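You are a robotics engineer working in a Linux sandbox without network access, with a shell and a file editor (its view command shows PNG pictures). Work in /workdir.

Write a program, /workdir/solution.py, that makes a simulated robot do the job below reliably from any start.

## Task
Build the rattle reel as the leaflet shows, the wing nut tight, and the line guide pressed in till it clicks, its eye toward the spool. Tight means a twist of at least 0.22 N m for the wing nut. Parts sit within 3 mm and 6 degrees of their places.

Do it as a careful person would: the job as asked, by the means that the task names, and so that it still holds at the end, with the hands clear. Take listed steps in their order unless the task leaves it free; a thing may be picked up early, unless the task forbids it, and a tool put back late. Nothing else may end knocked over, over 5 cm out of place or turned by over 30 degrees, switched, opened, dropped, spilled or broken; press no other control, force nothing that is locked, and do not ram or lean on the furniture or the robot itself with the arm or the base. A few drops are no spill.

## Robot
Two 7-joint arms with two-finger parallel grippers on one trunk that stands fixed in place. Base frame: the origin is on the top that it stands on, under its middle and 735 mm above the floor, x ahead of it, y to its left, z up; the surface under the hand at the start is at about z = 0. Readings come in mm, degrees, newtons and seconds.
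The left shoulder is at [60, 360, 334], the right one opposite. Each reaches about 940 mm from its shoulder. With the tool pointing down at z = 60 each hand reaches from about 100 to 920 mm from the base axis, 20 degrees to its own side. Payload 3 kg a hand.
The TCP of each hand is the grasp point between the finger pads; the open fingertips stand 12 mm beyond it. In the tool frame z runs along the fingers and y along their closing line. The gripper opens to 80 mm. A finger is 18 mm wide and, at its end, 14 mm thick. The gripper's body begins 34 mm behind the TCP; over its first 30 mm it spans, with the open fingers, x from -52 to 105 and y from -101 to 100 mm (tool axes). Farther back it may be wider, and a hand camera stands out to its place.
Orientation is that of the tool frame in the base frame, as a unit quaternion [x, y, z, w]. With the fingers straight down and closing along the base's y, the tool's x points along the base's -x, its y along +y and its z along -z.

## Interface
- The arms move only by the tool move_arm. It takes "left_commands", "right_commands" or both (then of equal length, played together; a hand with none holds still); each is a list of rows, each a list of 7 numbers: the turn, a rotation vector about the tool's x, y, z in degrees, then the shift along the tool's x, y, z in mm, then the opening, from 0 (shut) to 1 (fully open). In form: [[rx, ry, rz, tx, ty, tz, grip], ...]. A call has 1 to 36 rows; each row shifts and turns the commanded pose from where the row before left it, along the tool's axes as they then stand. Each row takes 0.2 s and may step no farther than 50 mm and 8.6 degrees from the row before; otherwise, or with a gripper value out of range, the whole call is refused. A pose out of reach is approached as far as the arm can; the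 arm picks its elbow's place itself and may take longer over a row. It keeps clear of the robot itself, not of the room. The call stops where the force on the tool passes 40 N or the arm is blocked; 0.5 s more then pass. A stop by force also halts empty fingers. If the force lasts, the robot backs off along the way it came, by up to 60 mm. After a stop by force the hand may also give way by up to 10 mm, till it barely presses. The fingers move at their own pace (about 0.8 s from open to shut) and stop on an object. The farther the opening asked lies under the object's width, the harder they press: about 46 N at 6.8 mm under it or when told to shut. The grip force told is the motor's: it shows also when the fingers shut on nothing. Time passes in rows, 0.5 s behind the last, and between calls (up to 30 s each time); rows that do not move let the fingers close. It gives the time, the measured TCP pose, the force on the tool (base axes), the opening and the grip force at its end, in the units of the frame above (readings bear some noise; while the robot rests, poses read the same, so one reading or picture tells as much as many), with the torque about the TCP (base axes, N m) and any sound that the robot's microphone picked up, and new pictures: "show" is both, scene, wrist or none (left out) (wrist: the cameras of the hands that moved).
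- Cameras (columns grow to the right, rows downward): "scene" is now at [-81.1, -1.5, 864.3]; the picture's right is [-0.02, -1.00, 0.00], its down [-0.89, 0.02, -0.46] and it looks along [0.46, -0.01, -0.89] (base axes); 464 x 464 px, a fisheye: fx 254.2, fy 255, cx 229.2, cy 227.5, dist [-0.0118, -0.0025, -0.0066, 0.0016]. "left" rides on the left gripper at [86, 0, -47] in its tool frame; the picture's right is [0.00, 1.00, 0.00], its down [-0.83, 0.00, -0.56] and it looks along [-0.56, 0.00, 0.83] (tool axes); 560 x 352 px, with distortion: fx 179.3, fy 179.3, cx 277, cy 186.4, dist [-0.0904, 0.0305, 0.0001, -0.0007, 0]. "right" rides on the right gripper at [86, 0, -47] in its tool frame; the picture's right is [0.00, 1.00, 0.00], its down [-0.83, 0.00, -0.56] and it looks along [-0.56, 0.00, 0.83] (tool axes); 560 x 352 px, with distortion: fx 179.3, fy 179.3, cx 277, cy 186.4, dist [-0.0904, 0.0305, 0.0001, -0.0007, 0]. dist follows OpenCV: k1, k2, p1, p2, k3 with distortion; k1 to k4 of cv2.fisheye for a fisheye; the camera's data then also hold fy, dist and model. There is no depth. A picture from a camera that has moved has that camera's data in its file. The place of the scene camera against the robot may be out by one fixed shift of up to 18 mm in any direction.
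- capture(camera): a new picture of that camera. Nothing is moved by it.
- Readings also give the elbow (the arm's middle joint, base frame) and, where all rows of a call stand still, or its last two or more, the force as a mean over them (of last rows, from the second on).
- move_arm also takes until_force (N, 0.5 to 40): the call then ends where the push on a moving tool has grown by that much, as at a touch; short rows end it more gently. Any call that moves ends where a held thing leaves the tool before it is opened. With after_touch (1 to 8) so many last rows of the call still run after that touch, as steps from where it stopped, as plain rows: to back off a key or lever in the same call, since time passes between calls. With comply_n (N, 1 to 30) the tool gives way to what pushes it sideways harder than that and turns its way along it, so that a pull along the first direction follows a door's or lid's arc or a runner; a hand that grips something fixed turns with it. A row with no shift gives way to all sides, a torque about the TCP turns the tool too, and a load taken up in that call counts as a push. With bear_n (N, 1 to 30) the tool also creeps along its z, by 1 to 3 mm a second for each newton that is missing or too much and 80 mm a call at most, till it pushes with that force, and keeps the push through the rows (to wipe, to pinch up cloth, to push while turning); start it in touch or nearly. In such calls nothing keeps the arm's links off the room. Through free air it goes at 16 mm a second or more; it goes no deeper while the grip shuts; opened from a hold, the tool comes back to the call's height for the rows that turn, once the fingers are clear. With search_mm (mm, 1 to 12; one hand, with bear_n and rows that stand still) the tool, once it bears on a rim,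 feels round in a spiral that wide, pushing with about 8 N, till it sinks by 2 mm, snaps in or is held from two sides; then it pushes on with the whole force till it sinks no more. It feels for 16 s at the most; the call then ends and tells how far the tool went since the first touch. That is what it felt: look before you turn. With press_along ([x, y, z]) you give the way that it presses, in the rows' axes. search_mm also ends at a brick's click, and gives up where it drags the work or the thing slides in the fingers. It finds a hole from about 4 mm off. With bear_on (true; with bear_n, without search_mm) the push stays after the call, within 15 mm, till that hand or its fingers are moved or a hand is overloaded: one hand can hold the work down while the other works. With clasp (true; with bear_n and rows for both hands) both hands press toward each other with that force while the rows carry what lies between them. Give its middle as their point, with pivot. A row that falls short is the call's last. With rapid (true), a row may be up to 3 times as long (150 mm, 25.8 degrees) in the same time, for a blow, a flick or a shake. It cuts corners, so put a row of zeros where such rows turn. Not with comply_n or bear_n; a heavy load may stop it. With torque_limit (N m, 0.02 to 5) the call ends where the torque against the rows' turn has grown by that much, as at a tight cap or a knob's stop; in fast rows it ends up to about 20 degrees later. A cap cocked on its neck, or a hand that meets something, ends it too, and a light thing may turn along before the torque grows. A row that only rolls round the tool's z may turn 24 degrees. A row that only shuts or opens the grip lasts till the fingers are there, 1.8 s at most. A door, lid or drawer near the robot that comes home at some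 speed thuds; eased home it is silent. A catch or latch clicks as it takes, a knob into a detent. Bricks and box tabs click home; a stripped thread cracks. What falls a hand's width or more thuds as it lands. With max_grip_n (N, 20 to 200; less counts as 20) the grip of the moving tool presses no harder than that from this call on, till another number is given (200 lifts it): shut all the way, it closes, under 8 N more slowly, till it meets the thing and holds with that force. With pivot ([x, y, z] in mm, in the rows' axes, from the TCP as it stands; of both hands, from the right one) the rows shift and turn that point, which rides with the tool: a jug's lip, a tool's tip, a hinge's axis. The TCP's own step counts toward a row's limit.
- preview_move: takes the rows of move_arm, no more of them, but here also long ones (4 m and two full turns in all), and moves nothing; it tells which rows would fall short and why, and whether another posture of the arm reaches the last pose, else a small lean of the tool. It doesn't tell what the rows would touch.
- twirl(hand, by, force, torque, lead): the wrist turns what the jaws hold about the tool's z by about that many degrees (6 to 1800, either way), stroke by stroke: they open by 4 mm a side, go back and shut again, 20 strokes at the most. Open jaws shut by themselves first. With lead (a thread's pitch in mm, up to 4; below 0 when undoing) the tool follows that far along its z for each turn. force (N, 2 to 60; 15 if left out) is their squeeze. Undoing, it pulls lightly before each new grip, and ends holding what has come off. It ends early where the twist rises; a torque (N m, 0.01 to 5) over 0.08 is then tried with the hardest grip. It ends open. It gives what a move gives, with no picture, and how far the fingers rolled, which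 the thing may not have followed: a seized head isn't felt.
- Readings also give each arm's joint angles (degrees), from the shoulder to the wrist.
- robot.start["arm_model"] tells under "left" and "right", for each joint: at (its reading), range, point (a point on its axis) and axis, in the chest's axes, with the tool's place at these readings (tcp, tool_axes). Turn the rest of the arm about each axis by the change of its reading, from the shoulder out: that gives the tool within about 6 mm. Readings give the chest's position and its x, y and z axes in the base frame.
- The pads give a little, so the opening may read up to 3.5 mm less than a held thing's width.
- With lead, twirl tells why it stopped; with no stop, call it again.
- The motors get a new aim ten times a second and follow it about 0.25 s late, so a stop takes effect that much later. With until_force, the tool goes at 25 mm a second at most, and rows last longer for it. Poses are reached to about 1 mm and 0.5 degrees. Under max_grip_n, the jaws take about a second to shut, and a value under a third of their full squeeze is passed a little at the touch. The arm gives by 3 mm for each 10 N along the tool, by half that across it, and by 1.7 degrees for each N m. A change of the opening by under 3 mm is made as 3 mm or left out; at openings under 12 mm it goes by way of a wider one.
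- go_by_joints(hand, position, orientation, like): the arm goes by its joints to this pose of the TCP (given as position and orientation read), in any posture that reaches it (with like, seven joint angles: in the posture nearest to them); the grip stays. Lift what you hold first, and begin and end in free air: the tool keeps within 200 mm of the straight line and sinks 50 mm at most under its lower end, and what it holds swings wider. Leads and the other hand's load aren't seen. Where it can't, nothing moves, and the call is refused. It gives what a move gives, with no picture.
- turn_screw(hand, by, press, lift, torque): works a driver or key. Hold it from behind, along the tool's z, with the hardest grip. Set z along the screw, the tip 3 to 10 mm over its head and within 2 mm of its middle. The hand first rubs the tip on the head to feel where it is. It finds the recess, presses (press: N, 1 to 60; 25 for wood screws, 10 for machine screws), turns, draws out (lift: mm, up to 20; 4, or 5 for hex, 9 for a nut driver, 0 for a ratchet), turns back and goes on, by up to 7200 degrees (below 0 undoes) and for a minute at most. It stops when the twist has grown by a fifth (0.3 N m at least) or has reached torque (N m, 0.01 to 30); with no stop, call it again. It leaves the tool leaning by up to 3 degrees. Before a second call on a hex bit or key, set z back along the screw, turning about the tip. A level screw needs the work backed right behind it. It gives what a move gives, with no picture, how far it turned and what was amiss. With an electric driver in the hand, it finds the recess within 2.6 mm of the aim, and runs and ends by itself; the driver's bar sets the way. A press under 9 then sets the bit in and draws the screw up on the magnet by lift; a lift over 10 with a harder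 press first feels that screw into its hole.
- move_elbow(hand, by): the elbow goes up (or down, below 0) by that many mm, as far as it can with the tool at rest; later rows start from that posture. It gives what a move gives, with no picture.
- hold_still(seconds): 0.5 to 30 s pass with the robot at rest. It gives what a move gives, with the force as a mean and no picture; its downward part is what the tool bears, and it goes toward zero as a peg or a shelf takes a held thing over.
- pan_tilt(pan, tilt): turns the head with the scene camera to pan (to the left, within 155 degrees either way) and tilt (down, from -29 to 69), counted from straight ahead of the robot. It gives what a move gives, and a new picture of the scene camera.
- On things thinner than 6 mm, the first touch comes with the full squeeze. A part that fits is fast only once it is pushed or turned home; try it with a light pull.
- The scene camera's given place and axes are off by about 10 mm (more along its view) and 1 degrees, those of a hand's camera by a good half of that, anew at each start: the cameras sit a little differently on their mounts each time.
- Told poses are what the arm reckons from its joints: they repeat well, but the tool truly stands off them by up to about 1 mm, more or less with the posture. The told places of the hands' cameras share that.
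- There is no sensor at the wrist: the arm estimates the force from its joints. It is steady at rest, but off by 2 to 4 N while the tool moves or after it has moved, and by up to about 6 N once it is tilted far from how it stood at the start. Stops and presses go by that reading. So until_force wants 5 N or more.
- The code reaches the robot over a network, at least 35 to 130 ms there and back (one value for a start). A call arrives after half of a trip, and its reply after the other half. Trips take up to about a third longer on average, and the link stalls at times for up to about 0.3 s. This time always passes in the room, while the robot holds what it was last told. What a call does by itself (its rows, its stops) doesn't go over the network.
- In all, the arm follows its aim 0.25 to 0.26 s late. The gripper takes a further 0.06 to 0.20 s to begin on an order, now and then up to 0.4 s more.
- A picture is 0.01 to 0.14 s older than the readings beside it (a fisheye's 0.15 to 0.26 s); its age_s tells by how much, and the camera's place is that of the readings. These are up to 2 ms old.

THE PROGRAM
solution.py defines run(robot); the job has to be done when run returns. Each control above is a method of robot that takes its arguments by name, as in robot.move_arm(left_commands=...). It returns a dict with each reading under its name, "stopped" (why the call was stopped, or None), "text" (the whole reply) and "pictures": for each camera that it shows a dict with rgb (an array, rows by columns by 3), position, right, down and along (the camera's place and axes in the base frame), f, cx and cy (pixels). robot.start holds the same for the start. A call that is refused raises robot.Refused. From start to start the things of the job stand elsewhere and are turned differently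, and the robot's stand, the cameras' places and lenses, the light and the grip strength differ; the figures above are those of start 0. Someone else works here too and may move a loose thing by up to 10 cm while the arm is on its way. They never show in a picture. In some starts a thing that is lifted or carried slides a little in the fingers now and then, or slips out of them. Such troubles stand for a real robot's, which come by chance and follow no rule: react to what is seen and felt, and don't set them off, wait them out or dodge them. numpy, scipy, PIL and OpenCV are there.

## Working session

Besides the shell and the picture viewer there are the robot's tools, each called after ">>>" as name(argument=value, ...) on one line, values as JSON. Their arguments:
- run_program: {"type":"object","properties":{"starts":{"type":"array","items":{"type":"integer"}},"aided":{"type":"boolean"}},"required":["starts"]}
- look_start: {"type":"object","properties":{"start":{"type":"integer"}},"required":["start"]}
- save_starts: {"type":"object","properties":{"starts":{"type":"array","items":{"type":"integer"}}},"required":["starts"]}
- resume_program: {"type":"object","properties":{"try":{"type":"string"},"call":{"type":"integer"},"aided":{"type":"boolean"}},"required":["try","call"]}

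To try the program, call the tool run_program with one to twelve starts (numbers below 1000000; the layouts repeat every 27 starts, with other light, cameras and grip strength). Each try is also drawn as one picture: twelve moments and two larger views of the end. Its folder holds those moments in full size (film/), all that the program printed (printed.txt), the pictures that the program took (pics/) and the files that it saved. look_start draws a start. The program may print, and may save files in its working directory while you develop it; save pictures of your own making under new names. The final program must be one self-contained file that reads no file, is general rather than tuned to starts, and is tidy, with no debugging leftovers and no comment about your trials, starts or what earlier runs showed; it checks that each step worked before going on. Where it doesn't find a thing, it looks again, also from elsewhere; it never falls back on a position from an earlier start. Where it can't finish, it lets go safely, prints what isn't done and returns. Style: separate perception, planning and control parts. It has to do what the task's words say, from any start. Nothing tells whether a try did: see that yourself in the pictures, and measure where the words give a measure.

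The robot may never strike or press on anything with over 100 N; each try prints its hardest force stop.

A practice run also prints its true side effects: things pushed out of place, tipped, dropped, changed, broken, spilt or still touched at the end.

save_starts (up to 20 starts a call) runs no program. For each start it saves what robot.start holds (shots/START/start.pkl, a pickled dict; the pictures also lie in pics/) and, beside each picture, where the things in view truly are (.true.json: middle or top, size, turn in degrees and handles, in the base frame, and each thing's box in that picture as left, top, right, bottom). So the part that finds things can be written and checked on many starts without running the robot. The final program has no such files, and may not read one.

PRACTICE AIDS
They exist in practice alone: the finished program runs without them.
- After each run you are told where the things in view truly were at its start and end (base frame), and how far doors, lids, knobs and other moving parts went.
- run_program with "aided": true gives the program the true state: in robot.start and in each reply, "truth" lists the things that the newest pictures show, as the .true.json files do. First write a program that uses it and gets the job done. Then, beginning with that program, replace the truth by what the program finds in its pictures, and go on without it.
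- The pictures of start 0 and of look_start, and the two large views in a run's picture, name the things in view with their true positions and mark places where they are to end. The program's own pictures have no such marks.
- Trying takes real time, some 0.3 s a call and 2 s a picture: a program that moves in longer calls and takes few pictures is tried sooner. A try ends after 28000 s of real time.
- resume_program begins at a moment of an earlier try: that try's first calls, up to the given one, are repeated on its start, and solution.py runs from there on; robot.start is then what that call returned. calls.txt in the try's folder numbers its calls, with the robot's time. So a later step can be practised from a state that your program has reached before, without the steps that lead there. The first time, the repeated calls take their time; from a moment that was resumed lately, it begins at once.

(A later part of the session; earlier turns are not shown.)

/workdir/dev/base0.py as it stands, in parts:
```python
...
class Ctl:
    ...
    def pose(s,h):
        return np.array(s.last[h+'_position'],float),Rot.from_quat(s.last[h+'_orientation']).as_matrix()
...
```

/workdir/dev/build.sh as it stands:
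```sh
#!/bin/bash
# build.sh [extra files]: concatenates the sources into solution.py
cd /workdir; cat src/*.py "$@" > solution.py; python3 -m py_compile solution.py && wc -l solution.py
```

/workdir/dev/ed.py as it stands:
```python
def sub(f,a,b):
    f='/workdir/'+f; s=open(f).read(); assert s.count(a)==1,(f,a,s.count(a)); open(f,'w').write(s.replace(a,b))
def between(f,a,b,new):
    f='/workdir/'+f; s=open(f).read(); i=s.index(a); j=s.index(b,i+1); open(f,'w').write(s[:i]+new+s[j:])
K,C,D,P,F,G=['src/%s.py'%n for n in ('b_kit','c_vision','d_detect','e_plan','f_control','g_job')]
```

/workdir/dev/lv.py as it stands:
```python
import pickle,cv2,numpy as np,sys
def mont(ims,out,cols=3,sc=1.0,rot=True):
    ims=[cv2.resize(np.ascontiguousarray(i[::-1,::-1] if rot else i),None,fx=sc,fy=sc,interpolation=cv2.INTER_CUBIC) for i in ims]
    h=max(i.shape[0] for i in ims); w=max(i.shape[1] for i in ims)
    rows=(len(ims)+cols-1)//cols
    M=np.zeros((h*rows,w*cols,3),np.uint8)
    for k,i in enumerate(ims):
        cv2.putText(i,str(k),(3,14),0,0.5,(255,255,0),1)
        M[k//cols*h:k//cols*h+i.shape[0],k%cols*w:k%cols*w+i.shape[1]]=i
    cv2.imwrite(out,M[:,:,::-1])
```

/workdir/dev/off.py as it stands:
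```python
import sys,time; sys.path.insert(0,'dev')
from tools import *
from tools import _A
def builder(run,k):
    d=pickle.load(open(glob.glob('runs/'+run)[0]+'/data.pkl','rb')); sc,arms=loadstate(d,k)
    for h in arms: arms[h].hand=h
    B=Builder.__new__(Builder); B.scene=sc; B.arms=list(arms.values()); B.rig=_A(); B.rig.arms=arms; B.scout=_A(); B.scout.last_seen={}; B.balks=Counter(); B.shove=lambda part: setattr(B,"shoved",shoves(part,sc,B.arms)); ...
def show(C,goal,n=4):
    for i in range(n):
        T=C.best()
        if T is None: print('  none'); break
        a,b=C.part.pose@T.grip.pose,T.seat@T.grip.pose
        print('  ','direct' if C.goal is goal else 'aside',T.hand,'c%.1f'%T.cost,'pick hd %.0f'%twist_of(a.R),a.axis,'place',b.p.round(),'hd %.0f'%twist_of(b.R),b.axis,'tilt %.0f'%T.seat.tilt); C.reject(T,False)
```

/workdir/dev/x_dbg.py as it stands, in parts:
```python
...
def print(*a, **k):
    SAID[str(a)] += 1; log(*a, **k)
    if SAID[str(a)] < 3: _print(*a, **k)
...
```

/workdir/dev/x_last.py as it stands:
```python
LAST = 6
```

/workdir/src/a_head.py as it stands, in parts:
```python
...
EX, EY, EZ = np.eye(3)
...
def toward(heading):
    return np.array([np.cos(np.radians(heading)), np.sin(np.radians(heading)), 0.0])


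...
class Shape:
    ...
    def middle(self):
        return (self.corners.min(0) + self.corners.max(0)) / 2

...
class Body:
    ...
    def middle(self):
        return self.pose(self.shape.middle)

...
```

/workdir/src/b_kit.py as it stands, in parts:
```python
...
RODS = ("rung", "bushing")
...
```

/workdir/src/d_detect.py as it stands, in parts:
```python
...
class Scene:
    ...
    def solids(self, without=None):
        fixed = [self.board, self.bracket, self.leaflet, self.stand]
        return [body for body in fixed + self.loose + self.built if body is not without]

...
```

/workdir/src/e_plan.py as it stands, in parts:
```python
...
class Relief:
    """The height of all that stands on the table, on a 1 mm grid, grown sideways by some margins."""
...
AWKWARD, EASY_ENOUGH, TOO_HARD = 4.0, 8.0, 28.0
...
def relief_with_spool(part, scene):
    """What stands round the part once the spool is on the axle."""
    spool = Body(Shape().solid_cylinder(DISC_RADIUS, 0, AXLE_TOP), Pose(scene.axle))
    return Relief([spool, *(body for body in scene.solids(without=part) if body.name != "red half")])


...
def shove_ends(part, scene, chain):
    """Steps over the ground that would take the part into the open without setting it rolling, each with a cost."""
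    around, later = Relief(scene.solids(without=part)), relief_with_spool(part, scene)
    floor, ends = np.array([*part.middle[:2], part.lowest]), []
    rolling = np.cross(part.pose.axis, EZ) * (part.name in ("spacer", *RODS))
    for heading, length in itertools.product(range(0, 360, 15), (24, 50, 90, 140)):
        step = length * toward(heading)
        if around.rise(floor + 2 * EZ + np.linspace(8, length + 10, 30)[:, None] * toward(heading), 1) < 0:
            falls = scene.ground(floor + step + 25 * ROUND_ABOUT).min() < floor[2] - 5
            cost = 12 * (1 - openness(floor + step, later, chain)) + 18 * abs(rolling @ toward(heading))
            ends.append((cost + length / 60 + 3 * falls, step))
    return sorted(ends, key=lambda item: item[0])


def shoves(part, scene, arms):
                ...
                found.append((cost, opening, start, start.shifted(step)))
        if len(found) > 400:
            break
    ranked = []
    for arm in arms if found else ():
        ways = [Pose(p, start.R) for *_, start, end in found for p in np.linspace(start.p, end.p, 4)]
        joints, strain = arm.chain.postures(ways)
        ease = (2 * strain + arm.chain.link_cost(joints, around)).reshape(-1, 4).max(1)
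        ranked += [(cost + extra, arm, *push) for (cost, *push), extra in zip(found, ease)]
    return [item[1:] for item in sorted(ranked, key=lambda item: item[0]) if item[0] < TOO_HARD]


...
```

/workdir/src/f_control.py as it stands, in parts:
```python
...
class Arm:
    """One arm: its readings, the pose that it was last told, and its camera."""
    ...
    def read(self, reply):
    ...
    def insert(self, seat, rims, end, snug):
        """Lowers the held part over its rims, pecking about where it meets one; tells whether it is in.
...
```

```bash
cd /workdir; cat > /tmp/e.py <<'EOF'
import sys; sys.path.insert(0,'dev')
from ed import *
sub(P,'''    """Steps over the ground that would take the part into the open without setting it rolling, each with a cost."""
    around, later = Relief(scene.solids(without=part)), relief_with_spool(part, scene)
    floor, ends = np.array([*part.middle[:2], part.lowest]), []
    rolling = np.cross(part.pose.axis, EZ) * (part.name in ("spacer", *RODS))
    for heading, length in itertools.product(range(0, 360, 15), (24, 50, 90, 140)):
''','''    """Steps over the ground that would take the part into the open without setting it rolling, each with a cost.

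    A short step is enough to topple a spacer that stands on its rim.
    """
    around, later = Relief(scene.solids(without=part)), relief_with_spool(part, scene)
    floor, ends = np.array([*part.middle[:2], part.lowest]), []
    rolling = np.cross(part.pose.axis, EZ) * (part.name in ("spacer", *RODS))
    lengths = (50, 90, 140) + (24,) * (part.name == "spacer" and part.pose.tilt > 45)
    for heading, length in itertools.product(range(0, 360, 15), lengths):
''')
sub(P,"18 * abs(rolling @ toward(heading))","30 * abs(rolling @ toward(heading))")
sub(P,'''        ranked += [(cost + extra, arm, *push) for (cost, *push), extra in zip(found, ease)]
    return [item[1:] for item in sorted(ranked, key=lambda item: item[0]) if item[0] < TOO_HARD]''','''        ranked += [(cost + extra, arm, *push) for (cost, *push), extra in zip(found, ease) if extra < TOO_HARD]
    return [item[1:] for item in sorted(ranked, key=lambda item: item[0])]''')
EOF
python3 /tmp/e.py; dev/build.sh; python3 -c "import sys,os;sys.path.insert(0,'dev');exec(open('dev/t.py').read())"
```

```text
2554 solution.py
058_start249 [ 170.98 -268.06    7.45] [-0.06  0.99 -0.12]
 detour 8.7s
    left c21.0 hd -108 lean 15 w 17.2 lw -1.0 pinch [-3.    0.    8.88] tilt 26
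    left c25.5 hd -176 lean 15 w 17.8 lw -1.6 pinch [-3.   -0.    8.87] tilt 97
    left c27.3 hd -108 lean 10 w 17.2 lw -3.3 pinch [-6.    0.    8.44] tilt 36
 shoves 23 3.6s
    left 0.0 [ 153. -244.   24.] [ 35. -35.   0.] hd -135 lean 20 lw 4.6
    left 80.0 [ 158. -249.   24.] [-64.  64.   0.] hd -135 lean 20 lw 4.1
    left 80.0 [ 158. -249.   24.] [-35.  35.   0.] hd -135 lean 20 lw 4.1
059_start222 [ 170.7  -267.73    7.77] [ 0.01  0.99 -0.12]
 detour 8.5s
    left c17.0 hd 89 lean -31 w 15.0 lw -3.9 pinch [-3.    0.    8.06] tilt 26
    left c19.0 hd -113 lean 15 w 17.2 lw -0.4 pinch [-3.   -0.    8.55] tilt 26
    left c24.4 hd -113 lean 10 w 17.2 lw -2.7 pinch [-6.   -0.    8.11] tilt 26
 shoves 24 4.4s
    left 80.0 [ 157. -248.   24.] [-64.  64.   0.] hd -135 lean 20 lw 4.3
    left 0.0 [ 155. -246.   24.] [ 35. -35.   0.] hd -135 lean 20 lw 4.6
    left 80.0 [ 157. -248.   24.] [-35.  35.   0.] hd -135 lean 20 lw 4.3
058_start242 [91.23 18.53 11.83] [-0.67  0.74  0.  ]
 detour 9.6s
    left c23.3 hd 42 lean -43 w 12.0 lw 27.7 pinch [-6.    0.    8.97] tilt 90
    right c23.5 hd 42 lean -43 w 12.0 lw 27.7 pinch [-6.    0.    8.97] tilt 90
    left c26.9 hd 24 lean -43 w 13.8 lw 25.8 pinch [-6.    0.    8.97] tilt 90
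    right c27.3 hd 24 lean -43 w 13.8 lw 25.8 pinch [-6.    0.    8.97] tilt 90
 shoves 159 4.0s
    right 0.0 [119.  -0.  28.] [-17.  17.   0.] hd 45 lean -31 lw 17.8
    left 0.0 [119.  -0.  28.] [-17.  17.   0.] hd 45 lean -31 lw 17.8
    left 80.0 [146. -27.  28.] [-17.  17.   0.] hd 45 lean -31 lw 50.8
059_start269 [92.74 18.84 12.17] [-0.62  0.79  0.01]
 detour 7.6s
    left c19.6 hd 38 lean -43 w 12.0 lw 28.6 pinch [-6.    0.    8.49] tilt 90
    right c19.9 hd 38 lean -43 w 12.0 lw 28.6 pinch [-6.    0.    8.49] tilt 90
    left c25.2 hd 20 lean -43 w 13.8 lw 27.0 pinch [-6.   -0.    8.49] tilt 90
    right c25.6 hd 20 lean -43 w 13.8 lw 27.0 pinch [-6.   -0.    8.49] tilt 90
 shoves 187 2.5s
    right 0.0 [121.  -0.  28.] [-17.  17.   0.] hd 45 lean -31 lw 19.2
    left 0.0 [121.  -0.  28.] [-17.  17.   0.] hd 45 lean -31 lw 19.2
    left 80.0 [148. -31.  28.] [-17.  17.   0.] hd 45 lean -20 lw 41.3
059_start269 [75. 43.  6.] [0. 0. 1.]
 detour 1.6s
 shoves 26 2.4s
    right 80.0 [67. 65. 16.] [-45.  78.   0.] hd -150 lean 20 lw 14.9
    right 80.0 [69. 66. 16.] [-45.  78.   0.] hd -150 lean 31 lw 4.8
    right 80.0 [67. 65. 16.] [-25.  43.   0.] hd -150 lean 20 lw 19.3
059_start269 [80. 32.  6.] [0. 0. 1.]
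 detour 1.5s
 shoves 2 2.2s
    right 80.0 [64. 51. 21.] [-43.  25.   0.] hd 60 lean -43 lw 5.0
    right 80.0 [64. 51. 21.] [-78.  45.   0.] hd 60 lean -43 lw 9.1
```

```bash
cd /workdir; dev/build.sh dev/rec.py dev/x_dbg.py dev/x_last.py
```

```text
2675 solution.py
```

>>> run_program(starts=[242,269,249,222,296,276], aided=true)

```text
start 242: the program ran to its end; ended at 336 s after 200 calls; force stops 1, the hardest at 40 N; side effects: none; picture: runs/060_start242/film.png
truly, at the start (base frame, mm): spool bushing middle [377.0, -111.0, 47.0], turned -45.0 degrees; red spool half middle [79.0, -111.0, 34.0], turned -89.0 degrees; cream spool half middle [238.0, 26.0, 24.0], turned -45.0 degrees; reel bell middle [358.0, -314.0, 21.0], turned 22.0 degrees; reel bell middle [532.0, -424.0, 9.0], turned 63.0 degrees; reel bell middle [369.0, -451.0, 9.0], turned -103.0 degrees; spool rung middle [451.0, -249.0, 42.0], turned -45.0 degrees; spool rung middle [487.0, -284.0, 42.0], turned -45.0 degrees; spool rung middle [522.0, -320.0, 42.0], turned -45.0 degrees; spool rung middle [490.0, -210.0, 42.0], turned -45.0 degrees; spool rung middle [525.0, -245.0, 42.0], turned -45.0 degrees; spool rung middle [561.0, -281.0, 42.0], turned -45.0 degrees; drag washer middle [419.0, -153.0, 22.0], turned -45.0 degrees; line guide middle [430.0, -411.0, 49.0], turned -45.0 degrees; reel leaflet middle [512.0, 16.0, 133.0], turned -42.0 degrees; orange cloth middle [659.0, -479.0, 22.0], its own corners [[566.0, -492.0, 13.0], [646.0, -501.0, 1.0], [671.0, -584.0, 20.0], [679.0, -371.0, 1.0]], 25% lying open
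truly, at the end (base frame, mm): spool bushing middle [304.0, -215.0, 78.0], turned -40.0 degrees; red spool half middle [304.0, -215.0, 65.0], turned 75.0 degrees; cream spool half middle [238.0, 25.0, 24.0], turned -45.0 degrees; reel bell middle [289.0, -231.0, 64.0], turned -111.0 degrees; reel bell middle [299.0, -195.0, 64.0], turned -178.0 degrees; reel bell middle [326.0, -221.0, 64.0], turned -11.0 degrees; spool rung middle [451.0, -249.0, 42.0], turned -45.0 degrees; spool rung middle [487.0, -284.0, 42.0], turned -45.0 degrees; spool rung middle [522.0, -320.0, 42.0], turned -45.0 degrees; spool rung middle [490.0, -210.0, 42.0], turned -45.0 degrees; spool rung middle [525.0, -245.0, 42.0], turned -45.0 degrees; spool rung middle [561.0, -281.0, 42.0], turned -45.0 degrees; drag washer middle [419.0, -153.0, 22.0], turned -45.0 degrees; wing nut middle [212.0, -307.0, 10.0], turned -170.0 degrees; line guide middle [430.0, -411.0, 49.0], turned -45.0 degrees; reel bracket middle [289.0, -199.0, 70.0], turned -45.0 degrees
FAIL at 6 call 200  raise Stuck('LAST')                                                         ^^^^^^^^^^^^^^^^^^^ <run_path>.Stuck: LAST

start 269: the program ran to its end; ended at 400 s after 240 calls; force stops 0; side effects: none; picture: runs/060_start269/film.png
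truly, at the start (base frame, mm): spool bushing middle [377.0, -111.0, 47.0], turned -45.0 degrees; red spool half middle [79.0, -111.0, 34.0], turned -89.0 degrees; cream spool half middle [238.0, 26.0, 24.0], turned -45.0 degrees; reel bell middle [358.0, -314.0, 21.0], turned 22.0 degrees; reel bell middle [532.0, -424.0, 9.0], turned 63.0 degrees; reel bell middle [369.0, -451.0, 9.0], turned -103.0 degrees; spool rung middle [451.0, -249.0, 42.0], turned -45.0 degrees; spool rung middle [487.0, -284.0, 42.0], turned -45.0 degrees; spool rung middle [522.0, -320.0, 42.0], turned -45.0 degrees; spool rung middle [490.0, -210.0, 42.0], turned -45.0 degrees; spool rung middle [525.0, -245.0, 42.0], turned -45.0 degrees; spool rung middle [561.0, -281.0, 42.0], turned -45.0 degrees; drag washer middle [419.0, -153.0, 22.0], turned -45.0 degrees; wing nut middle [212.0, -307.0, 10.0], turned -170.0 degrees; line guide middle [430.0, -411.0, 49.0], turned -45.0 degrees; reel leaflet middle [512.0, 16.0, 133.0], turned -42.0 degrees
truly, at the end (base frame, mm): spool bushing middle [305.0, -215.0, 78.0], turned -43.0 degrees; red spool half middle [305.0, -215.0, 65.0], turned -44.0 degrees; cream spool half middle [238.0, 26.0, 24.0], turned -45.0 degrees; reel bell middle [291.0, -230.0, 64.0], turned -110.0 degrees; reel bell middle [299.0, -193.0, 64.0], turned 179.0 degrees; reel bell middle [327.0, -219.0, 64.0], turned 6.0 degrees; spool rung middle [451.0, -249.0, 42.0], turned -45.0 degrees; spool rung middle [487.0, -284.0, 42.0], turned -45.0 degrees; spool rung middle [522.0, -320.0, 42.0], turned -45.0 degrees; spool rung middle [490.0, -210.0, 42.0], turned -45.0 degrees; spool rung middle [525.0, -245.0, 42.0], turned -45.0 degrees; spool rung middle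 [561.0, -281.0, 42.0], turned -45.0 degrees; drag washer middle [419.0, -153.0, 22.0], turned -45.0 degrees; wing nut middle [212.0, -307.0, 10.0], turned -170.0 degrees; line guide middle [430.0, -411.0, 49.0], turned -45.0 degrees; reel bracket middle [289.0, -199.0, 70.0], turned -45.0 degrees
  ELBOW left [ 308.6 -212.6  156.3] [ -3.1  63.1  69.  110.1 -19.5  45.7 -84.1] [  32.9   32.3   26.9  108.6   38.2   51.8 -120.3] True
  STOP 200 [ 367.6 -456.    41.1] stopped in row 6 (right hand): the held thing left the tool; the commanded pose is now the
Trying again: the bell slipped out of the fingers.
FAIL at 6 call 240  raise Stuck('LAST')                                                         ^^^^^^^^^^^^^^^^^^^ <run_path>.Stuck: LAST

start 249: the program ran to its end; ended at 528 s after 320 calls; force stops 0; side effects: none; picture: runs/060_start249/film.png
truly, at the start (base frame, mm): spool spacer middle [339.0, -129.0, 18.0], turned -168.0 degrees; spool bushing middle [377.0, -111.0, 47.0], turned -45.0 degrees; red spool half middle [144.0, -69.0, 34.0], turned -45.0 degrees; cream spool half middle [238.0, 26.0, 24.0], turned -45.0 degrees; reel bell middle [171.0, -267.0, 7.0], turned -179.0 degrees; reel bell middle [380.0, -60.0, 21.0], turned -138.0 degrees; reel bell middle [301.0, -409.0, 9.0], turned -159.0 degrees; spool rung middle [451.0, -249.0, 42.0], turned -45.0 degrees; spool rung middle [487.0, -284.0, 42.0], turned -45.0 degrees; spool rung middle [522.0, -320.0, 42.0], turned -45.0 degrees; spool rung middle [490.0, -210.0, 42.0], turned -45.0 degrees; spool rung middle [525.0, -245.0, 42.0], turned -45.0 degrees; spool rung middle [561.0, -281.0, 42.0], turned -45.0 degrees; drag washer middle [419.0, -153.0, 22.0],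 turned -45.0 degrees; wing nut middle [327.0, -371.0, 22.0], turned 62.0 degrees; line guide middle [430.0, -411.0, 49.0], turned -45.0 degrees
truly, at the end (base frame, mm): spool bushing middle [305.0, -215.0, 78.0], turned -71.0 degrees; red spool half middle [304.0, -214.0, 65.0], turned -45.0 degrees; cream spool half middle [238.0, 26.0, 24.0], turned -45.0 degrees; reel bell middle [298.0, -192.0, 64.0], turned -141.0 degrees; reel bell middle [325.0, -219.0, 64.0], turned -125.0 degrees; reel bell middle [289.0, -230.0, 64.0], turned -80.0 degrees; spool rung middle [451.0, -249.0, 42.0], turned -45.0 degrees; spool rung middle [487.0, -284.0, 42.0], turned -45.0 degrees; spool rung middle [522.0, -320.0, 42.0], turned -45.0 degrees; spool rung middle [490.0, -210.0, 42.0], turned -45.0 degrees; spool rung middle [525.0, -245.0, 42.0], turned -45.0 degrees; spool rung middle [561.0, -281.0, 42.0], turned -45.0 degrees; wing nut middle [284.0, -60.0, 22.0], turned -151.0 degrees; line guide middle [430.0, -411.0, 49.0], turned -45.0 degrees; reel bracket middle [289.0, -199.0, 70.0], turned -45.0 degrees; reel parts board middle [320.0, -168.0, 18.0], turned -45.0 degrees
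Trying again: the wing nut isn't where it was.
  STOP 201 [ 335.9 -138.8  131.2] stopped in row 4 (left hand): the held thing left the tool; the commanded pose is now the 
Trying again: the bell slipped out of the fingers.
FAIL at 6 call 320  raise Stuck('LAST')                                                         ^^^^^^^^^^^^^^^^^^^ <run_path>.Stuck: LAST

start 222: the program ran to its end; ended at 347 s after 217 calls; force stops 0; side effects: none; picture: runs/060_start222/film.png
truly, at the start (base frame, mm): spool spacer middle [339.0, -129.0, 18.0], turned -168.0 degrees; spool bushing middle [377.0, -111.0, 47.0], turned -45.0 degrees; red spool half middle [144.0, -69.0, 34.0], turned -45.0 degrees; cream spool half middle [238.0, 26.0, 24.0], turned -45.0 degrees; reel bell middle [171.0, -267.0, 7.0], turned -179.0 degrees; reel bell middle [380.0, -60.0, 21.0], turned -138.0 degrees; reel bell middle [301.0, -409.0, 9.0], turned -159.0 degrees; spool rung middle [451.0, -249.0, 42.0], turned -45.0 degrees; spool rung middle [487.0, -284.0, 42.0], turned -45.0 degrees; spool rung middle [522.0, -320.0, 42.0], turned -45.0 degrees; spool rung middle [490.0, -210.0, 42.0], turned -45.0 degrees; spool rung middle [525.0, -245.0, 42.0], turned -45.0 degrees; spool rung middle [561.0, -281.0, 42.0], turned -45.0 degrees; drag washer middle [419.0, -153.0, 22.0], turned -45.0 degrees; wing nut middle [327.0, -371.0, 22.0], turned 62.0 degrees; line guide middle [430.0, -411.0, 49.0], turned -45.0 degrees
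truly, at the end (base frame, mm): spool bushing middle [305.0, -215.0, 78.0], turned -73.0 degrees; red spool half middle [304.0, -215.0, 65.0], turned -44.0 degrees; cream spool half middle [238.0, 26.0, 24.0], turned -45.0 degrees; reel bell middle [289.0, -231.0, 64.0], turned 112.0 degrees; reel bell middle [326.0, -220.0, 64.0], turned -37.0 degrees; spool rung middle [451.0, -249.0, 42.0], turned -45.0 degrees; spool rung middle [487.0, -284.0, 42.0], turned -45.0 degrees; spool rung middle [522.0, -320.0, 42.0], turned -45.0 degrees; spool rung middle [490.0, -210.0, 42.0], turned -45.0 degrees; spool rung middle [525.0, -245.0, 42.0], turned -45.0 degrees; spool rung middle [561.0, -281.0, 42.0], turned -45.0 degrees; drag washer middle [419.0, -153.0, 22.0], turned -45.0 degrees; wing nut middle [285.0, -61.0, 22.0], turned -33.0 degrees; line guide middle [430.0, -411.0, 49.0], turned -45.0 degrees; reel bracket middle [289.0, -199.0, 70.0], turned -45.0 degrees; reel parts board middle [320.0, -168.0, 18.0], turned -45.0 degrees
FAIL at 6 call 217  raise Stuck('LAST')                                                         ^^^^^^^^^^^^^^^^^^^ <run_path>.Stuck: LAST

start 296: the program ran to its end; ended at 563 s after 310 calls; force stops 0; side effects: none; picture: runs/060_start296/film.png
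truly, at the start (base frame, mm): spool bushing middle [377.0, -111.0, 47.0], turned -45.0 degrees; red spool half middle [79.0, -111.0, 34.0], turned -89.0 degrees; cream spool half middle [238.0, 26.0, 24.0], turned -45.0 degrees; reel bell middle [358.0, -314.0, 21.0], turned 22.0 degrees; reel bell middle [532.0, -424.0, 9.0], turned 63.0 degrees; reel bell middle [369.0, -451.0, 9.0], turned -103.0 degrees; spool rung middle [451.0, -249.0, 42.0], turned -45.0 degrees; spool rung middle [487.0, -284.0, 42.0], turned -45.0 degrees; spool rung middle [522.0, -320.0, 42.0], turned -45.0 degrees; spool rung middle [490.0, -210.0, 42.0], turned -45.0 degrees; spool rung middle [525.0, -245.0, 42.0], turned -45.0 degrees; spool rung middle [561.0, -281.0, 42.0], turned -45.0 degrees; drag washer middle [419.0, -153.0, 22.0], turned -45.0 degrees; wing nut middle [212.0, -307.0, 10.0], turned -170.0 degrees; line guide middle [430.0, -411.0, 49.0], turned -45.0 degrees; reel leaflet middle [512.0, 16.0, 133.0], turned -42.0 degrees
truly, at the end (base frame, mm): spool bushing middle [303.0, -215.0, 78.0], turned 22.0 degrees; red spool half middle [303.0, -215.0, 65.0], turned 75.0 degrees; cream spool half middle [238.0, 26.0, 24.0], turned -45.0 degrees; reel bell middle [287.0, -231.0, 64.0], turned -113.0 degrees; reel bell middle [324.0, -220.0, 64.0], turned -14.0 degrees; spool rung middle [451.0, -249.0, 42.0], turned -45.0 degrees; spool rung middle [486.0, -284.0, 42.0], turned -45.0 degrees; spool rung middle [522.0, -320.0, 42.0], turned -45.0 degrees; spool rung middle [490.0, -210.0, 42.0], turned -45.0 degrees; spool rung middle [525.0, -245.0, 42.0], turned -45.0 degrees; spool rung middle [561.0, -281.0, 42.0], turned -45.0 degrees; drag washer middle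 [419.0, -153.0, 22.0], turned -45.0 degrees; line guide middle [430.0, -411.0, 49.0], turned -45.0 degrees; reel bracket middle [287.0, -199.0, 70.0], turned -45.0 degrees; reel parts board middle [320.0, -168.0, 18.0], turned -45.0 degrees; reel leaflet middle [512.0, 16.0, 133.0], turned -42.0 degrees
Trying again: no spacer lies where a hand can take it.
  STOP 127 [ 305.1 -214.9  202.5] stopped in row 5 (left hand): the held thing left the tool; the commanded pose is now the 
Trying again: the bushing didn't stay in its place.
FAIL at 6 call 310  raise Stuck('LAST')                                                         ^^^^^^^^^^^^^^^^^^^ <run_path>.Stuck: LAST

start 276: the program ran to its end; ended at 382 s after 241 calls; force stops 0; side effects: none; picture: runs/060_start276/film.png
truly, at the start (base frame, mm): spool spacer middle [339.0, -129.0, 18.0], turned -168.0 degrees; spool bushing middle [377.0, -111.0, 47.0], turned -45.0 degrees; red spool half middle [144.0, -69.0, 34.0], turned -45.0 degrees; cream spool half middle [238.0, 26.0, 24.0], turned -45.0 degrees; reel bell middle [380.0, -60.0, 21.0], turned -138.0 degrees; reel bell middle [301.0, -409.0, 9.0], turned -159.0 degrees; spool rung middle [451.0, -249.0, 42.0], turned -45.0 degrees; spool rung middle [487.0, -284.0, 42.0], turned -45.0 degrees; spool rung middle [522.0, -320.0, 42.0], turned -45.0 degrees; spool rung middle [490.0, -210.0, 42.0], turned -45.0 degrees; spool rung middle [525.0, -245.0, 42.0], turned -45.0 degrees; spool rung middle [561.0, -281.0, 42.0], turned -45.0 degrees; drag washer middle [419.0, -153.0, 22.0], turned -45.0 degrees; wing nut middle [327.0, -371.0, 22.0], turned 62.0 degrees; line guide middle [430.0, -411.0, 49.0], turned -45.0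 degrees; reel leaflet middle [504.0, 27.0, 133.0], turned -45.0 degrees
truly, at the end (base frame, mm): spool bushing middle [304.0, -215.0, 78.0], turned -59.0 degrees; red spool half middle [304.0, -215.0, 65.0], turned -45.0 degrees; cream spool half middle [238.0, 26.0, 24.0], turned -45.0 degrees; reel bell middle [288.0, -231.0, 64.0], turned 170.0 degrees; reel bell middle [325.0, -220.0, 64.0], turned -48.0 degrees; reel bell middle [299.0, -193.0, 64.0], turned -99.0 degrees; spool rung middle [451.0, -249.0, 42.0], turned -45.0 degrees; wing nut middle [346.0, -109.0, 22.0], turned -140.0 degrees; line guide middle [430.0, -411.0, 49.0], turned -45.0 degrees; reel bracket middle [289.0, -199.0, 70.0], turned -45.0 degrees; reel parts board middle [320.0, -168.0, 18.0], turned -45.0 degrees; reel leaflet middle [504.0, 27.0, 133.0], turned -45.0 degrees; orange cloth middle [659.0, -479.0, 22.0], its own corners [[566.0, -492.0, 13.0], [646.0, -501.0, 1.0], [671.0, -584.0, 20.0], [679.0, -371.0, 1.0]], 25% lying open
FAIL at 6 call 241  raise Stuck('LAST')                                                         ^^^^^^^^^^^^^^^^^^^ <run_path>.Stuck: LAST
```

```bash
cd /workdir; head -60 runs/060_start242/log.txt | cut -c1-220; echo ------; head -70 runs/060_start296/log.txt | cut -c1-220
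```

```text
 search red half 7 [(np.float64(0.81), array([  77., -111.,   34.]), 0)]
 search cream half 7 [(np.float64(0.82), array([236.,  25.,  24.]), 0)]
 search bell 7 [(np.float64(0.71), array([ 369., -452.,    9.]), 0), (np.float64(0.64), array([ 532., -424.,    9.]), 0), (np.float64(0.51), array([ 357., -314.,   21.]), 0)]
 search spacer 7 [(np.float64(0.7), array([91., 18., 12.]), 90), (np.float64(0.46), array([ 677., -105.,   12.]), 88)]
 search wing nut 7 [(np.float64(0.65), array([ 211., -308.,   11.]), 0), (np.float64(0.37), array([103.,  12.,  19.]), 123)]
0 place_part spacer call 37 t 60 short 0
 take ASIDE tilt 90>90 l c22.1 lean -42 hd 41>-120 fall 0 agr 0.74 moved [1.1 1.2 0. ] w 11.5/12
  touch holding [-0.5  0.2 17.8] F [0.3 5.3 5.3]
 search spacer 1 [(np.float64(0.86), array([315., -85.,  18.]), 0)]
0 place_part spacer call 54 t 113 short 0
 take l c0.7 lean 0 hd -165>-105 fall 51 agr 0.89 moved [-0.2  0.9  0. ] w 22.7/24
 held 0.80 end 51.0 d [-0.3 -0.2 -0.3] [-0.1  0.  -0. ] off [-0.3  0.6  0.2] 
 seen True 0.95 n103 [ 0.   0.1 -0. ] true (array([ 1. ,  0.8, -0.6]), 11.0, 180)
1 place_part bushing call 74 t 139 short 0
 take l c2.5 lean 0 hd -105>-105 fall 0 agr 0.47 moved [-0.  -0.2  0. ] w 11.2/12
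 held 0.89 end 0.0 d [-0.1 -0.1 -0.8] [ 0.1  0.8 -0. ] off [ 0.3 -0.5 -0.3] 
 seen True 0.94 n157 [-0.  -0.5  0.3] true (array([ 0.7,  0.5, -0.1]), -39.0, 0)
2 place_part red half call 94 t 167 short 0
 take l c2.1 lean 0 hd 128>-67 fall 8 agr 0.74 moved [ 0.8 -0.   0. ] w 21.2/22
 held 0.71 end 8.8 d [-0.3 -0.1 -0.3] [ 0.3  0.8 -0.1] off [ 0.7 -0.5  0.1] 
 seen True 0.69 n584 [-0.8 -0.6 -0.3] true (array([-0.4,  0.1, -0.6]), 75.0, 0)
3 place_part bell call 114 t 208 short 0
 take l c1.9 lean -19 hd -14>-135 fall 0 agr 0.54 moved [ 0.3 -0.6  0. ] w 13.2/14
 held 0.74 end 3.0 d [ 0.1 -0.1  0.5] [0.1 1.4 0. ] off [ 0.4 -0.5 -0.6] yaw -164.7
 seen False 0.00 n0 [0. 0. 0.] true (array([0.7, 0.5, 0.2]), -111.0, 0)
 seen True 0.54 n70 [ 0.1  0.  -0.1] true (array([0.7, 0.7, 0.2]), -111.0, 0)
4 place_part bell call 141 t 250 short 0
 take r c3.3 lean -43 hd -15>105 fall 0 agr 0.62 moved [-0.6 -0.5  0. ] w 13.2/14
 held 0.67 end 3.0 d [-0.  -0.1  0.2] [ 0.  -0.3  0. ] off [-0.4 -1.1 -1. ] yaw -164.5
 seen False 0.35 n83 [ 0.1 -0.1 -0.2] true (array([ 1.2, -0. ,  0.5]), -178.0, 0)
 seen True 0.49 n62 [0.5 0.1 0.1] true (array([1.2, 0.2, 0.5]), -178.0, 0)
5 place_part bell call 169 t 293 short 0
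 take r c2.7 lean -19 hd -107>-15 fall 0 agr 0.83 moved [-0.3 -0.3  0. ] w 14.1/14
 held 0.68 end 3.0 d [ 0.2 -0.1 -0.3] [ 0.  -0.1  0. ] off [-0.7 -0.6 -0.8] yaw -164.5
 seen False 0.62 n10 [ 0.   0.4 -0.2] true (array([1. , 0.7, 0.5]), -11.0, 0)
 seen False 0.43 n32 [-0.1  0.4 -0.3] true (array([0.9, 0.5, 0.5]), -11.0, 0)
 seen True 0.45 n73 [-0.3  0.3  0.1] true (array([0.9, 0.4, 0.5]), -11.0, 0)
FAIL at 6 call 200  raise Stuck('LAST')                                                         ^^^^^^^^^^^^^^^^^^^ <run_path>.Stuck: LAST 
Traceback (most recent call last):
  File "solution.py", line 2669, in run
    MODEL = robot.start; B = Builder(robot, locate_board(robot)); B.build()
                                                                  ~~~~~~~^^
  File "solution.py", line 2499, in build
    self.assemble()
    ~~~~~~~~~~~~~^^
  File "solution.py", line 2513, in assemble
    self.attempt(self.place_part, step)
    ~~~~~~~~~~~~^^^^^^^^^^^^^^^^^^^^^^^
  File "solution.py", line 2597, in g
    b = before(self, *a, **k) if before else None
        ~~~~~~^^^^^^^^^^^^^^^
  File "solution.py", line 2647, in _attempt
    if len(B.scene.built) >= globals().get('LAST', 99): raise Stuck('LAST')
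                                                        ^^^^^^^^^^^^^^^^^^^
<run_path>.Stuck: LAST

time: 335.8
left_position: [421.6, 262.6, 430.4]
left_orientation: [0.13, 0.991, 0.003, -0.008]
left_wrist_force: [-0.6, 1.6, 2.1]
------
 search red half 7 [(np.float64(0.77), array([  78., -112.,   34.]), 0)]
 search cream half 7 [(np.float64(0.86), array([237.,  25.,  24.]), 0)]
 search bell 7 [(np.float64(0.63), array([ 532., -425.,    9.]), 0), (np.float64(0.52), array([ 370., -450.,   10.]), 0), (np.float64(0.42), array([ 358., -313.,   21.]), 0)]
 search bell 3 [(np.float64(0.52), array([ 359., -314.,   21.]), 0)]
 search spacer 7 [(np.float64(0.51), array([88., 21.,  6.]), 0), (np.float64(0.35), array([ 595., -176.,   12.]), 90)]
 search wing nut 7 [(np.float64(0.68), array([ 213., -307.,   12.]), 0), (np.float64(0.35), array([98., 18., 22.]), 0)]
0 place_part spacer call 49 t 86 short 0
Trying again: no spacer lies where a hand can take it.
0 place_part spacer call 49 t 86 short 0
 search spacer 3 [(np.float64(0.59), array([94., 19., 12.]), 91)]
 take ASIDE tilt 91>90 r c20.5 lean -43 hd 41>60 fall 0 agr 0.86 moved [-1.4 -0.2  0. ] w 11.1/12
0 place_part spacer call 91 t 180 short 0
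 take r c3.3 lean -36 hd 150>150 fall 31 agr 0.82 moved [ 0.4 -0.5  0. ] w 22.8/24
 held 0.74 end 31.1 d [-0.2  0.1 -0.1] [ 0.1 -0.1 -0.1] off [ 0.6 -0.7 -0.4] 
 seen True 0.84 n96 [-0.2 -0.5  0.1] true (array([-1.5, -0.1, -0.5]), 2.0, 0)
1 place_part bushing call 111 t 206 short 0
 take l c3.1 lean 0 hd -60>-60 fall 0 agr 0.44 moved [ 0.4 -0.1  0. ] w 11.1/12
  STOP 127 [ 305.1 -214.9  202.5] stopped in row 5 (left hand): the held thing left the tool; the commanded pose is now the 
 seen False 0.29 n156 [1.3 0.4 0.7] true None
 seen False 0.14 n159 [ 0.2 -0.1  0.5] true None
 seen False 0.29 n152 [-0.5  0.9  0. ] true None
 seen False 0.18 n150 [ 0.5 -1.   0.2] true None
 search bushing 4 [(np.float64(0.95), array([ 358., -135.,   18.]), 86)]
Trying again: the bushing didn't stay in its place.
1 place_part bushing call 143 t 254 short 0
 search bushing 1 []
 take ASIDE tilt 86>0 l c5.1 lean 19 hd -149>-30 fall 0 agr 0.40 moved [ 0.6  0.3 -0. ] w 10.9/12
  touch holding [-0.2  0.6  0.5] F [-2.5 -1.4  1.4]
 search bushing 1 []
1 place_part bushing call 160 t 317 short 0
 search bushing 1 []
 take l c2.5 lean 0 hd -45>-45 fall 0 agr 0.48 moved [-0.5 -0.7  0. ] w 11.6/12
 held 0.83 end 0.0 d [-0.2 -0.2 -1. ] [-0.1  0.8 -0. ] off [ 1.   0.  -0.2] 
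 seen True 0.84 n157 [ 0.2 -0.5  0.2] true (array([-1.8,  0.2,  0. ]), 21.0, 180)
2 place_part red half call 180 t 359 short 0
 take l c2.2 lean 0 hd 129>-67 fall 8 agr 0.75 moved [1.9 1.8 0. ] w 21.1/22
 held 0.74 end 9.3 d [-0.2 -0.1 -1.2] [0.  1.2 0.1] off [ 1.5 -0.4 -0. ] 
 seen True 0.66 n580 [-0.2 -0.  -0.3] true (array([-0.8,  0.2, -0.5]), 75.0, 0)
3 place_part bell call 200 t 400 short 0
 search bell 1 []
 take l c1.9 lean -20 hd -9>-135 fall 0 agr 0.44 moved [ 0.1 -0.9  0. ] w 12.9/14
 held 0.83 end 3.0 d [ 0.1 -0.1 -0.1] [0.  1.1 0. ] off [ 1.2 -0.5 -0.9] yaw -164.7
 seen False 0.94 n15 [-0.1  0.2 -0. ] true None
 seen True 0.48 n65 [0.  0.2 0.1] true (array([-1.4, -0.1,  0.2]), -113.0, 0)
4 place_part bell call 227 t 440 short 0
 take r c3.3 lean -42 hd -5>105 fall 0 agr 0.63 moved [ 1.3 -0.3  0. ] w 13.1/14
 held 0.51 end 3.0 d [-0.   0.1  0.2] [0.  0.8 0. ] off [ 0.5 -0.7 -0.6] yaw -165.4
 seen False 0.18 n81 [ 0.1 -0.3 -0.2] true (array([ 1. , -0.7,  0. ]), 173.0, 0)
 seen False 0.23 n65 [-0.2 -0.2 -0.2] true (array([ 1. , -0.8,  0. ]), 173.0, 0)
 seen False 0.34 n73 [-0.1  0.3 -0.1] true (array([ 0.8, -0.6,  0. ]), 173.0, 0)
 seen True 0.62 n65 [ 0.5 -0.1  0.1] true (array([ 1. , -0.3,  0. ]), 173.0, 0)
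5 place_part bell call 267 t 501 short 0
 take r c3.1 lean -20 hd -105>-16 fall 0 agr 0.66 moved [-0.6 -2.   0. ] w 13.8/14
 held 0.73 end 3.0 d [ 0.1 -0.1  0.3] [-0.  -0.2 -0. ] off [ 0.6 -0.4 -1.1] yaw -165.4
 seen False 0.45 n15 [-0.1 -0.3 -0.1] true None
 seen False 0.36 n65 [ 0.2  0.7 -0.2] true (array([-1.1,  1.1,  0. ]), -14.0, 0)
 seen False 0.35 n73 [ 0.4 -0.   0.1] true (array([-1. ,  1.1,  0. ]), -14.0, 0)
 seen True 0.45 n65 [-0.3 -0.1  0.3] true (array([-1.3,  0.8,  0. ]), -14.0, 0)
FAIL at 6 call 310  raise Stuck('LAST')                                                         ^^^^^^^^^^^^^^^^^^^ <run_path>.Stuck: LAST 
Traceback (most recent call last):
  File "solution.py", line 2669, in run
    MODEL = robot.start; B = Builder(robot, locate_board(robot)); B.build()
                                                                  ~~~~~~~^^
  File "solution.py", line 2499, in build
    self.assemble()
    ~~~~~~~~~~~~~^^
  File "solution.py", line 2513, in assemble
    self.attempt(self.place_part, step)
    ~~~~~~~~~~~~^^^^^^^^^^^^^^^^^^^^^^^
  File "solution.py", line 2597, in g
```

```bash
cd /workdir; ls runs/060_start242; sed -n 36,56p runs/060_start242/calls.txt | cut -c1-260; cat runs/060_start242/printed.txt | head
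```

```text
calls.txt
data.pkl
film
film.png
log.txt
pics
printed.txt
solution.py
36 58.8 s move_arm
37 59.6 s move_arm
38 89.7 s preview_move
39 92.7 s move_arm
40 93.8 s move_arm
41 94.0 s preview_move
42 94.8 s move_arm
43 95.1 s preview_move
44 95.8 s move_arm
45 97.7 s move_arm
46 99.0 s move_arm
47 101.0 s move_arm
48 101.3 s preview_move
49 106.9 s move_arm
50 107.9 s move_arm
51 109.3 s move_arm
52 110.1 s move_arm
53 111.9 s move_arm
54 112.7 s move_arm
55 114.4 s preview_move
56 117.9 s move_arm
FAIL at 6 call 200  raise Stuck('LAST')                                                         ^^^^^^^^^^^^^^^^^^^ <run_path>.Stuck: LAST 
```

```bash
cd /workdir; ls runs/060_start242/pics | head -30; ls runs/060_start242/film; sed -n 1,60p dev/tools.py | cut -c1-200
```

```text
000_left.json
000_left.png
000_right.json
000_right.png
000_scene.json
000_scene.png
011_right.json
011_right.png
016_right.json
016_right.png
021_right.json
021_right.png
032_left.json
032_left.png
037_left.json
037_left.png
042_left.json
042_left.png
047_left.json
047_left.png
053_left.json
053_left.png
068_left.json
068_left.png
075_left.json
075_left.png
085_left.json
085_left.png
092_left.json
092_left.png
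00_0s.png
01_19s.png
02_36s.png
03_59s.png
04_101s.png
05_119s.png
06_143s.png
07_176s.png
08_207s.png
09_258s.png
10_302s.png
11_336s.png
import pickle,sys,glob,os
from lv import mont
exec(''.join(open(f).read() for f in sorted(glob.glob('/workdir/src/*.py'))))
np.set_printoptions(precision=2,suppress=True,linewidth=160)
def overlay(view,bodies,others=(),sc=4,pad=12,box=None,grip=False,draw=True):
    E=[visible_edges(view,b,[*bodies,*others],grip)[1] for b in bodies]; A=np.vstack(E)
    if box is None:
        if not len(A): return np.zeros((20,20,3),np.uint8)
        lo=np.maximum(A.min(0)-pad,0).astype(int); hi=np.minimum(A.max(0)+pad,view.rgb.shape[1::-1]).astype(int)
    else: lo,hi=np.array(box[:2]),np.array(box[2:])
    if sc>20: sc=sc/max(hi-lo)
    im=cv2.resize(view.rgb[lo[1]:hi[1],lo[0]:hi[0]],None,fx=sc,fy=sc,interpolation=cv2.INTER_CUBIC)
    if draw:
      for e,col in zip(E,itertools.cycle([(0,255,0),(0,255,255),(255,0,255)])):
        for q in (e-lo+0.5)*sc-0.5: cv2.circle(im,(int(q[0]*16),int(q[1]*16)),10,col,-1,cv2.LINE_AA,4)
    return im
def old_views():
    M={h:Mount() for h in HANDS}
    for h,d in [('left',[2.69,-2.22,-3.37]),('right',[3.66,2.7,-1])]:
        M[h].error=Pose(np.array(d)@CAMERA_IN_TOOL.R,Rotation.from_rotvec([-.5,.28,-.28],degrees=True).as_matrix())
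    out=[]
    for f in ['005','006']:
        out.append([View(v['pic'],M[v['h']],Pose(*v['pose']),v['w']) for v in pickle.load(open(f'/workdir/runs/{f}_start0/views.pkl','rb'))])
    return M,out[0],out[1]
def measure(views,make,dims,pose,sig,reaches=(5,4,3,2,2,1.5,1.5),others=(),dsig=2.0,drift=0.3,fixed=()):
    """joint fit of dimensions and pose"""
    keys=[k for k in dims if k not in fixed]; dims=dict(dims); body=Body(make(**dims),pose); n=len(keys)
    S=np.r_[np.full(n,dsig),np.array(sig)*[1,1,1,.01745,.01745,.01745],np.full(3*len(views),drift)]; tot=np.zeros(len(S))
    for reach in reaches:
        JJ=[];MM=[];WW=[]
        for v,view in enumerate(views):
            eye=body.pose.local(view.eye); P0=body.pose(body.shape.edges(eye)[0])
            pts,px,nr,dk=visible_edges(view,body,others)
            if not len(pts): continue
            idx=np.array([np.abs(P0-p).sum(1).argmin() for p in pts])
            m,w=match_edges(view,px,nr,dk,reach)
            g=np.stack([((view.project(pts+0.05*e)[0]-px)*nr).sum(1)/0.05 for e in np.eye(3)],1)
            J=np.zeros((len(pts),len(S)))
            for i,k in enumerate(keys):
                for h in (1e-5,-1e-5):
                    P1=body.pose(make(**{**dims,k:dims[k]+h}).edges(eye)[0])
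                    if len(P1)==len(P0): J[:,i]=((P1-P0)[idx]*g).sum(1)/h; break
            J[:,n:n+6]=np.c_[g,np.cross(pts-body.pose.p,g)]; J[:,n+6+3*v:n+9+3*v]=-g
            JJ.append(J*S);MM.append(m);WW.append(w)
        J,m,w0=np.vstack(JJ),np.concatenate(MM),np.concatenate(WW); st=np.zeros(len(S))
        for sc in (.7*reach,.5*reach,.35*reach,.3*reach):
            w=w0/(1+((m-J@st)/sc)**2)**2/.49; H=J.T@(J*w[:,None])+np.eye(len(S)); st=np.linalg.solve(H,J.T@(w*m)-tot)
        tot+=st; d=st*S
        for i,k in enumerate(keys): dims[k]+=d[i]
        body=Body(make(**dims),body.pose.turned(Rotation.from_rotvec(d[n+3:n+6]).as_matrix()).shifted(d[n:n+3]))
        for v,view in enumerate(views): view.drift=view.drift+d[n+6+3*v:n+9+3*v]
    sd=np.sqrt(np.diag(np.linalg.inv(H)))*S
    print(' '.join('%s=%.2f(%.2f)'%(k,dims[k],sd[i]) for i,k in enumerate(keys)),'| p',body.pose.p,'yaw %.2f tilt %.2f'%(body.pose.yaw,body.pose.tilt),'share %.2f'%np.mean(w0*(np.abs(m-J@st)<.7)))
    return body
NAMES = {"spool spacer": "spacer", "spool bushing": "bushing", "red spool half": "red half", "cream spool half": "cream half", "reel bell": "bell", "spool rung": "rung", "drag washer": "washer", "wing
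def unpack(v,mount):
    tool=Pose(*v['tool']); cam=tool@CAMERA_IN_TOOL
    pic=dict(rgb=cv2.imdecode(v['jpg'],1),f=v['focal'][0],fy=v['focal'][1],cx=v['centre'][0],cy=v['centre'][1],dist=v['dist'],position=cam.p,right=cam.R[:,0],down=cam.R[:,1],along=cam.R[:,2])
    w=View(pic,mount,tool,v['opening']); w.meta=v; return w
def load(f):
```

```bash
cd /workdir; cat dev/resume.py; cat > dev/x_f.py <<'EOF'

LAST = 1
_send = Arm.send
def _s(arm, rows, **k):
    r = _send(arm, rows, **k)
    if arm.reply['stopped']: print(' stop', arm.robot.n, arm.pose.p, arm.joints, arm.reply['stopped'][:200], [l for l in arm.reply['text'].split('\n') if 'hardest' in l or 'stops so' in l])
    return r
Arm.send = _s
EOF
python3 dev/resume.py 060_start242 0 dev/x_f.py
```

```text
import pickle,sys,glob,zlib,base64,os
r=sorted(glob.glob('/workdir/runs/'+sys.argv[1]+'*'))[0]; k=sys.argv[2]; k=int(k) if k.isdigit() else k
n,S=pickle.load(open(r+'/data.pkl','rb'))['states'][k]
open('/workdir/dev/_resume.py','w').write('RESUME=%r\nBASE=%d\n'%(base64.b64encode(zlib.compress(pickle.dumps((k,S)))),n))
os.system('/workdir/dev/build.sh dev/rec.py dev/x_dbg.py dev/_resume.py '+' '.join(sys.argv[3:]))
print(os.path.basename(r),'call',n)
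2684 solution.py
060_start242 call 37
```

>>> resume_program(try="060_start242", call=37, aided=true)

```text
start 242: the program ran to its end; ended at 157 s after 54 calls; force stops 0; side effects: none; picture: runs/061_start242/film.png
truly, at the start (base frame, mm): spool bushing middle [377.0, -111.0, 47.0], turned -45.0 degrees; red spool half middle [79.0, -111.0, 34.0], turned -89.0 degrees; cream spool half middle [238.0, 26.0, 24.0], turned -45.0 degrees; reel bell middle [358.0, -314.0, 21.0], turned 22.0 degrees; reel bell middle [532.0, -424.0, 9.0], turned 63.0 degrees; reel bell middle [369.0, -451.0, 9.0], turned -103.0 degrees; spool rung middle [451.0, -249.0, 42.0], turned -45.0 degrees; spool rung middle [487.0, -284.0, 42.0], turned -45.0 degrees; spool rung middle [522.0, -320.0, 42.0], turned -45.0 degrees; spool rung middle [490.0, -210.0, 42.0], turned -45.0 degrees; spool rung middle [525.0, -245.0, 42.0], turned -45.0 degrees; spool rung middle [561.0, -281.0, 42.0], turned -45.0 degrees; drag washer middle [419.0, -153.0, 22.0], turned -45.0 degrees; line guide middle [430.0, -411.0, 49.0], turned -45.0 degrees; reel leaflet middle [512.0, 16.0, 133.0], turned -42.0 degrees; orange cloth middle [659.0, -479.0, 22.0], its own corners [[566.0, -492.0, 13.0], [646.0, -501.0, 1.0], [671.0, -584.0, 20.0], [679.0, -371.0, 1.0]], 25% lying open
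truly, at the end (base frame, mm): spool spacer middle [304.0, -216.0, 37.0], turned -108.0 degrees; spool bushing middle [377.0, -111.0, 47.0], turned -45.0 degrees; red spool half middle [79.0, -111.0, 34.0], turned -89.0 degrees; cream spool half middle [238.0, 25.0, 24.0], turned -45.0 degrees; reel bell middle [358.0, -314.0, 21.0], turned 22.0 degrees; reel bell middle [369.0, -451.0, 9.0], turned -103.0 degrees; spool rung middle [451.0, -249.0, 42.0], turned -45.0 degrees; spool rung middle [490.0, -210.0, 42.0], turned -45.0 degrees; drag washer middle [419.0, -153.0, 22.0], turned -45.0 degrees; wing nut middle [212.0, -307.0, 10.0], turned -170.0 degrees; reel bracket middle [288.0, -200.0, 70.0], turned -45.0 degrees; reel parts board middle [320.0, -168.0, 18.0], turned -45.0 degrees; reel leaflet middle [512.0, 16.0, 133.0], turned -42.0 degrees
 stop 51 [295.  -81.7  54.7] [ 89.7  36.3 -18.6 114.9 -22.5  61.8 -31.6] stopped in row 4 (left hand): the force on the tool changed by as much as was asked; the commanded pose now lies on the row's line, as far along as the tool got []
FAIL at 1 call 91  raise Stuck('LAST')                                                         ^^^^^^^^^^^^^^^^^^^ <run_path>.Stuck: LAST
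```

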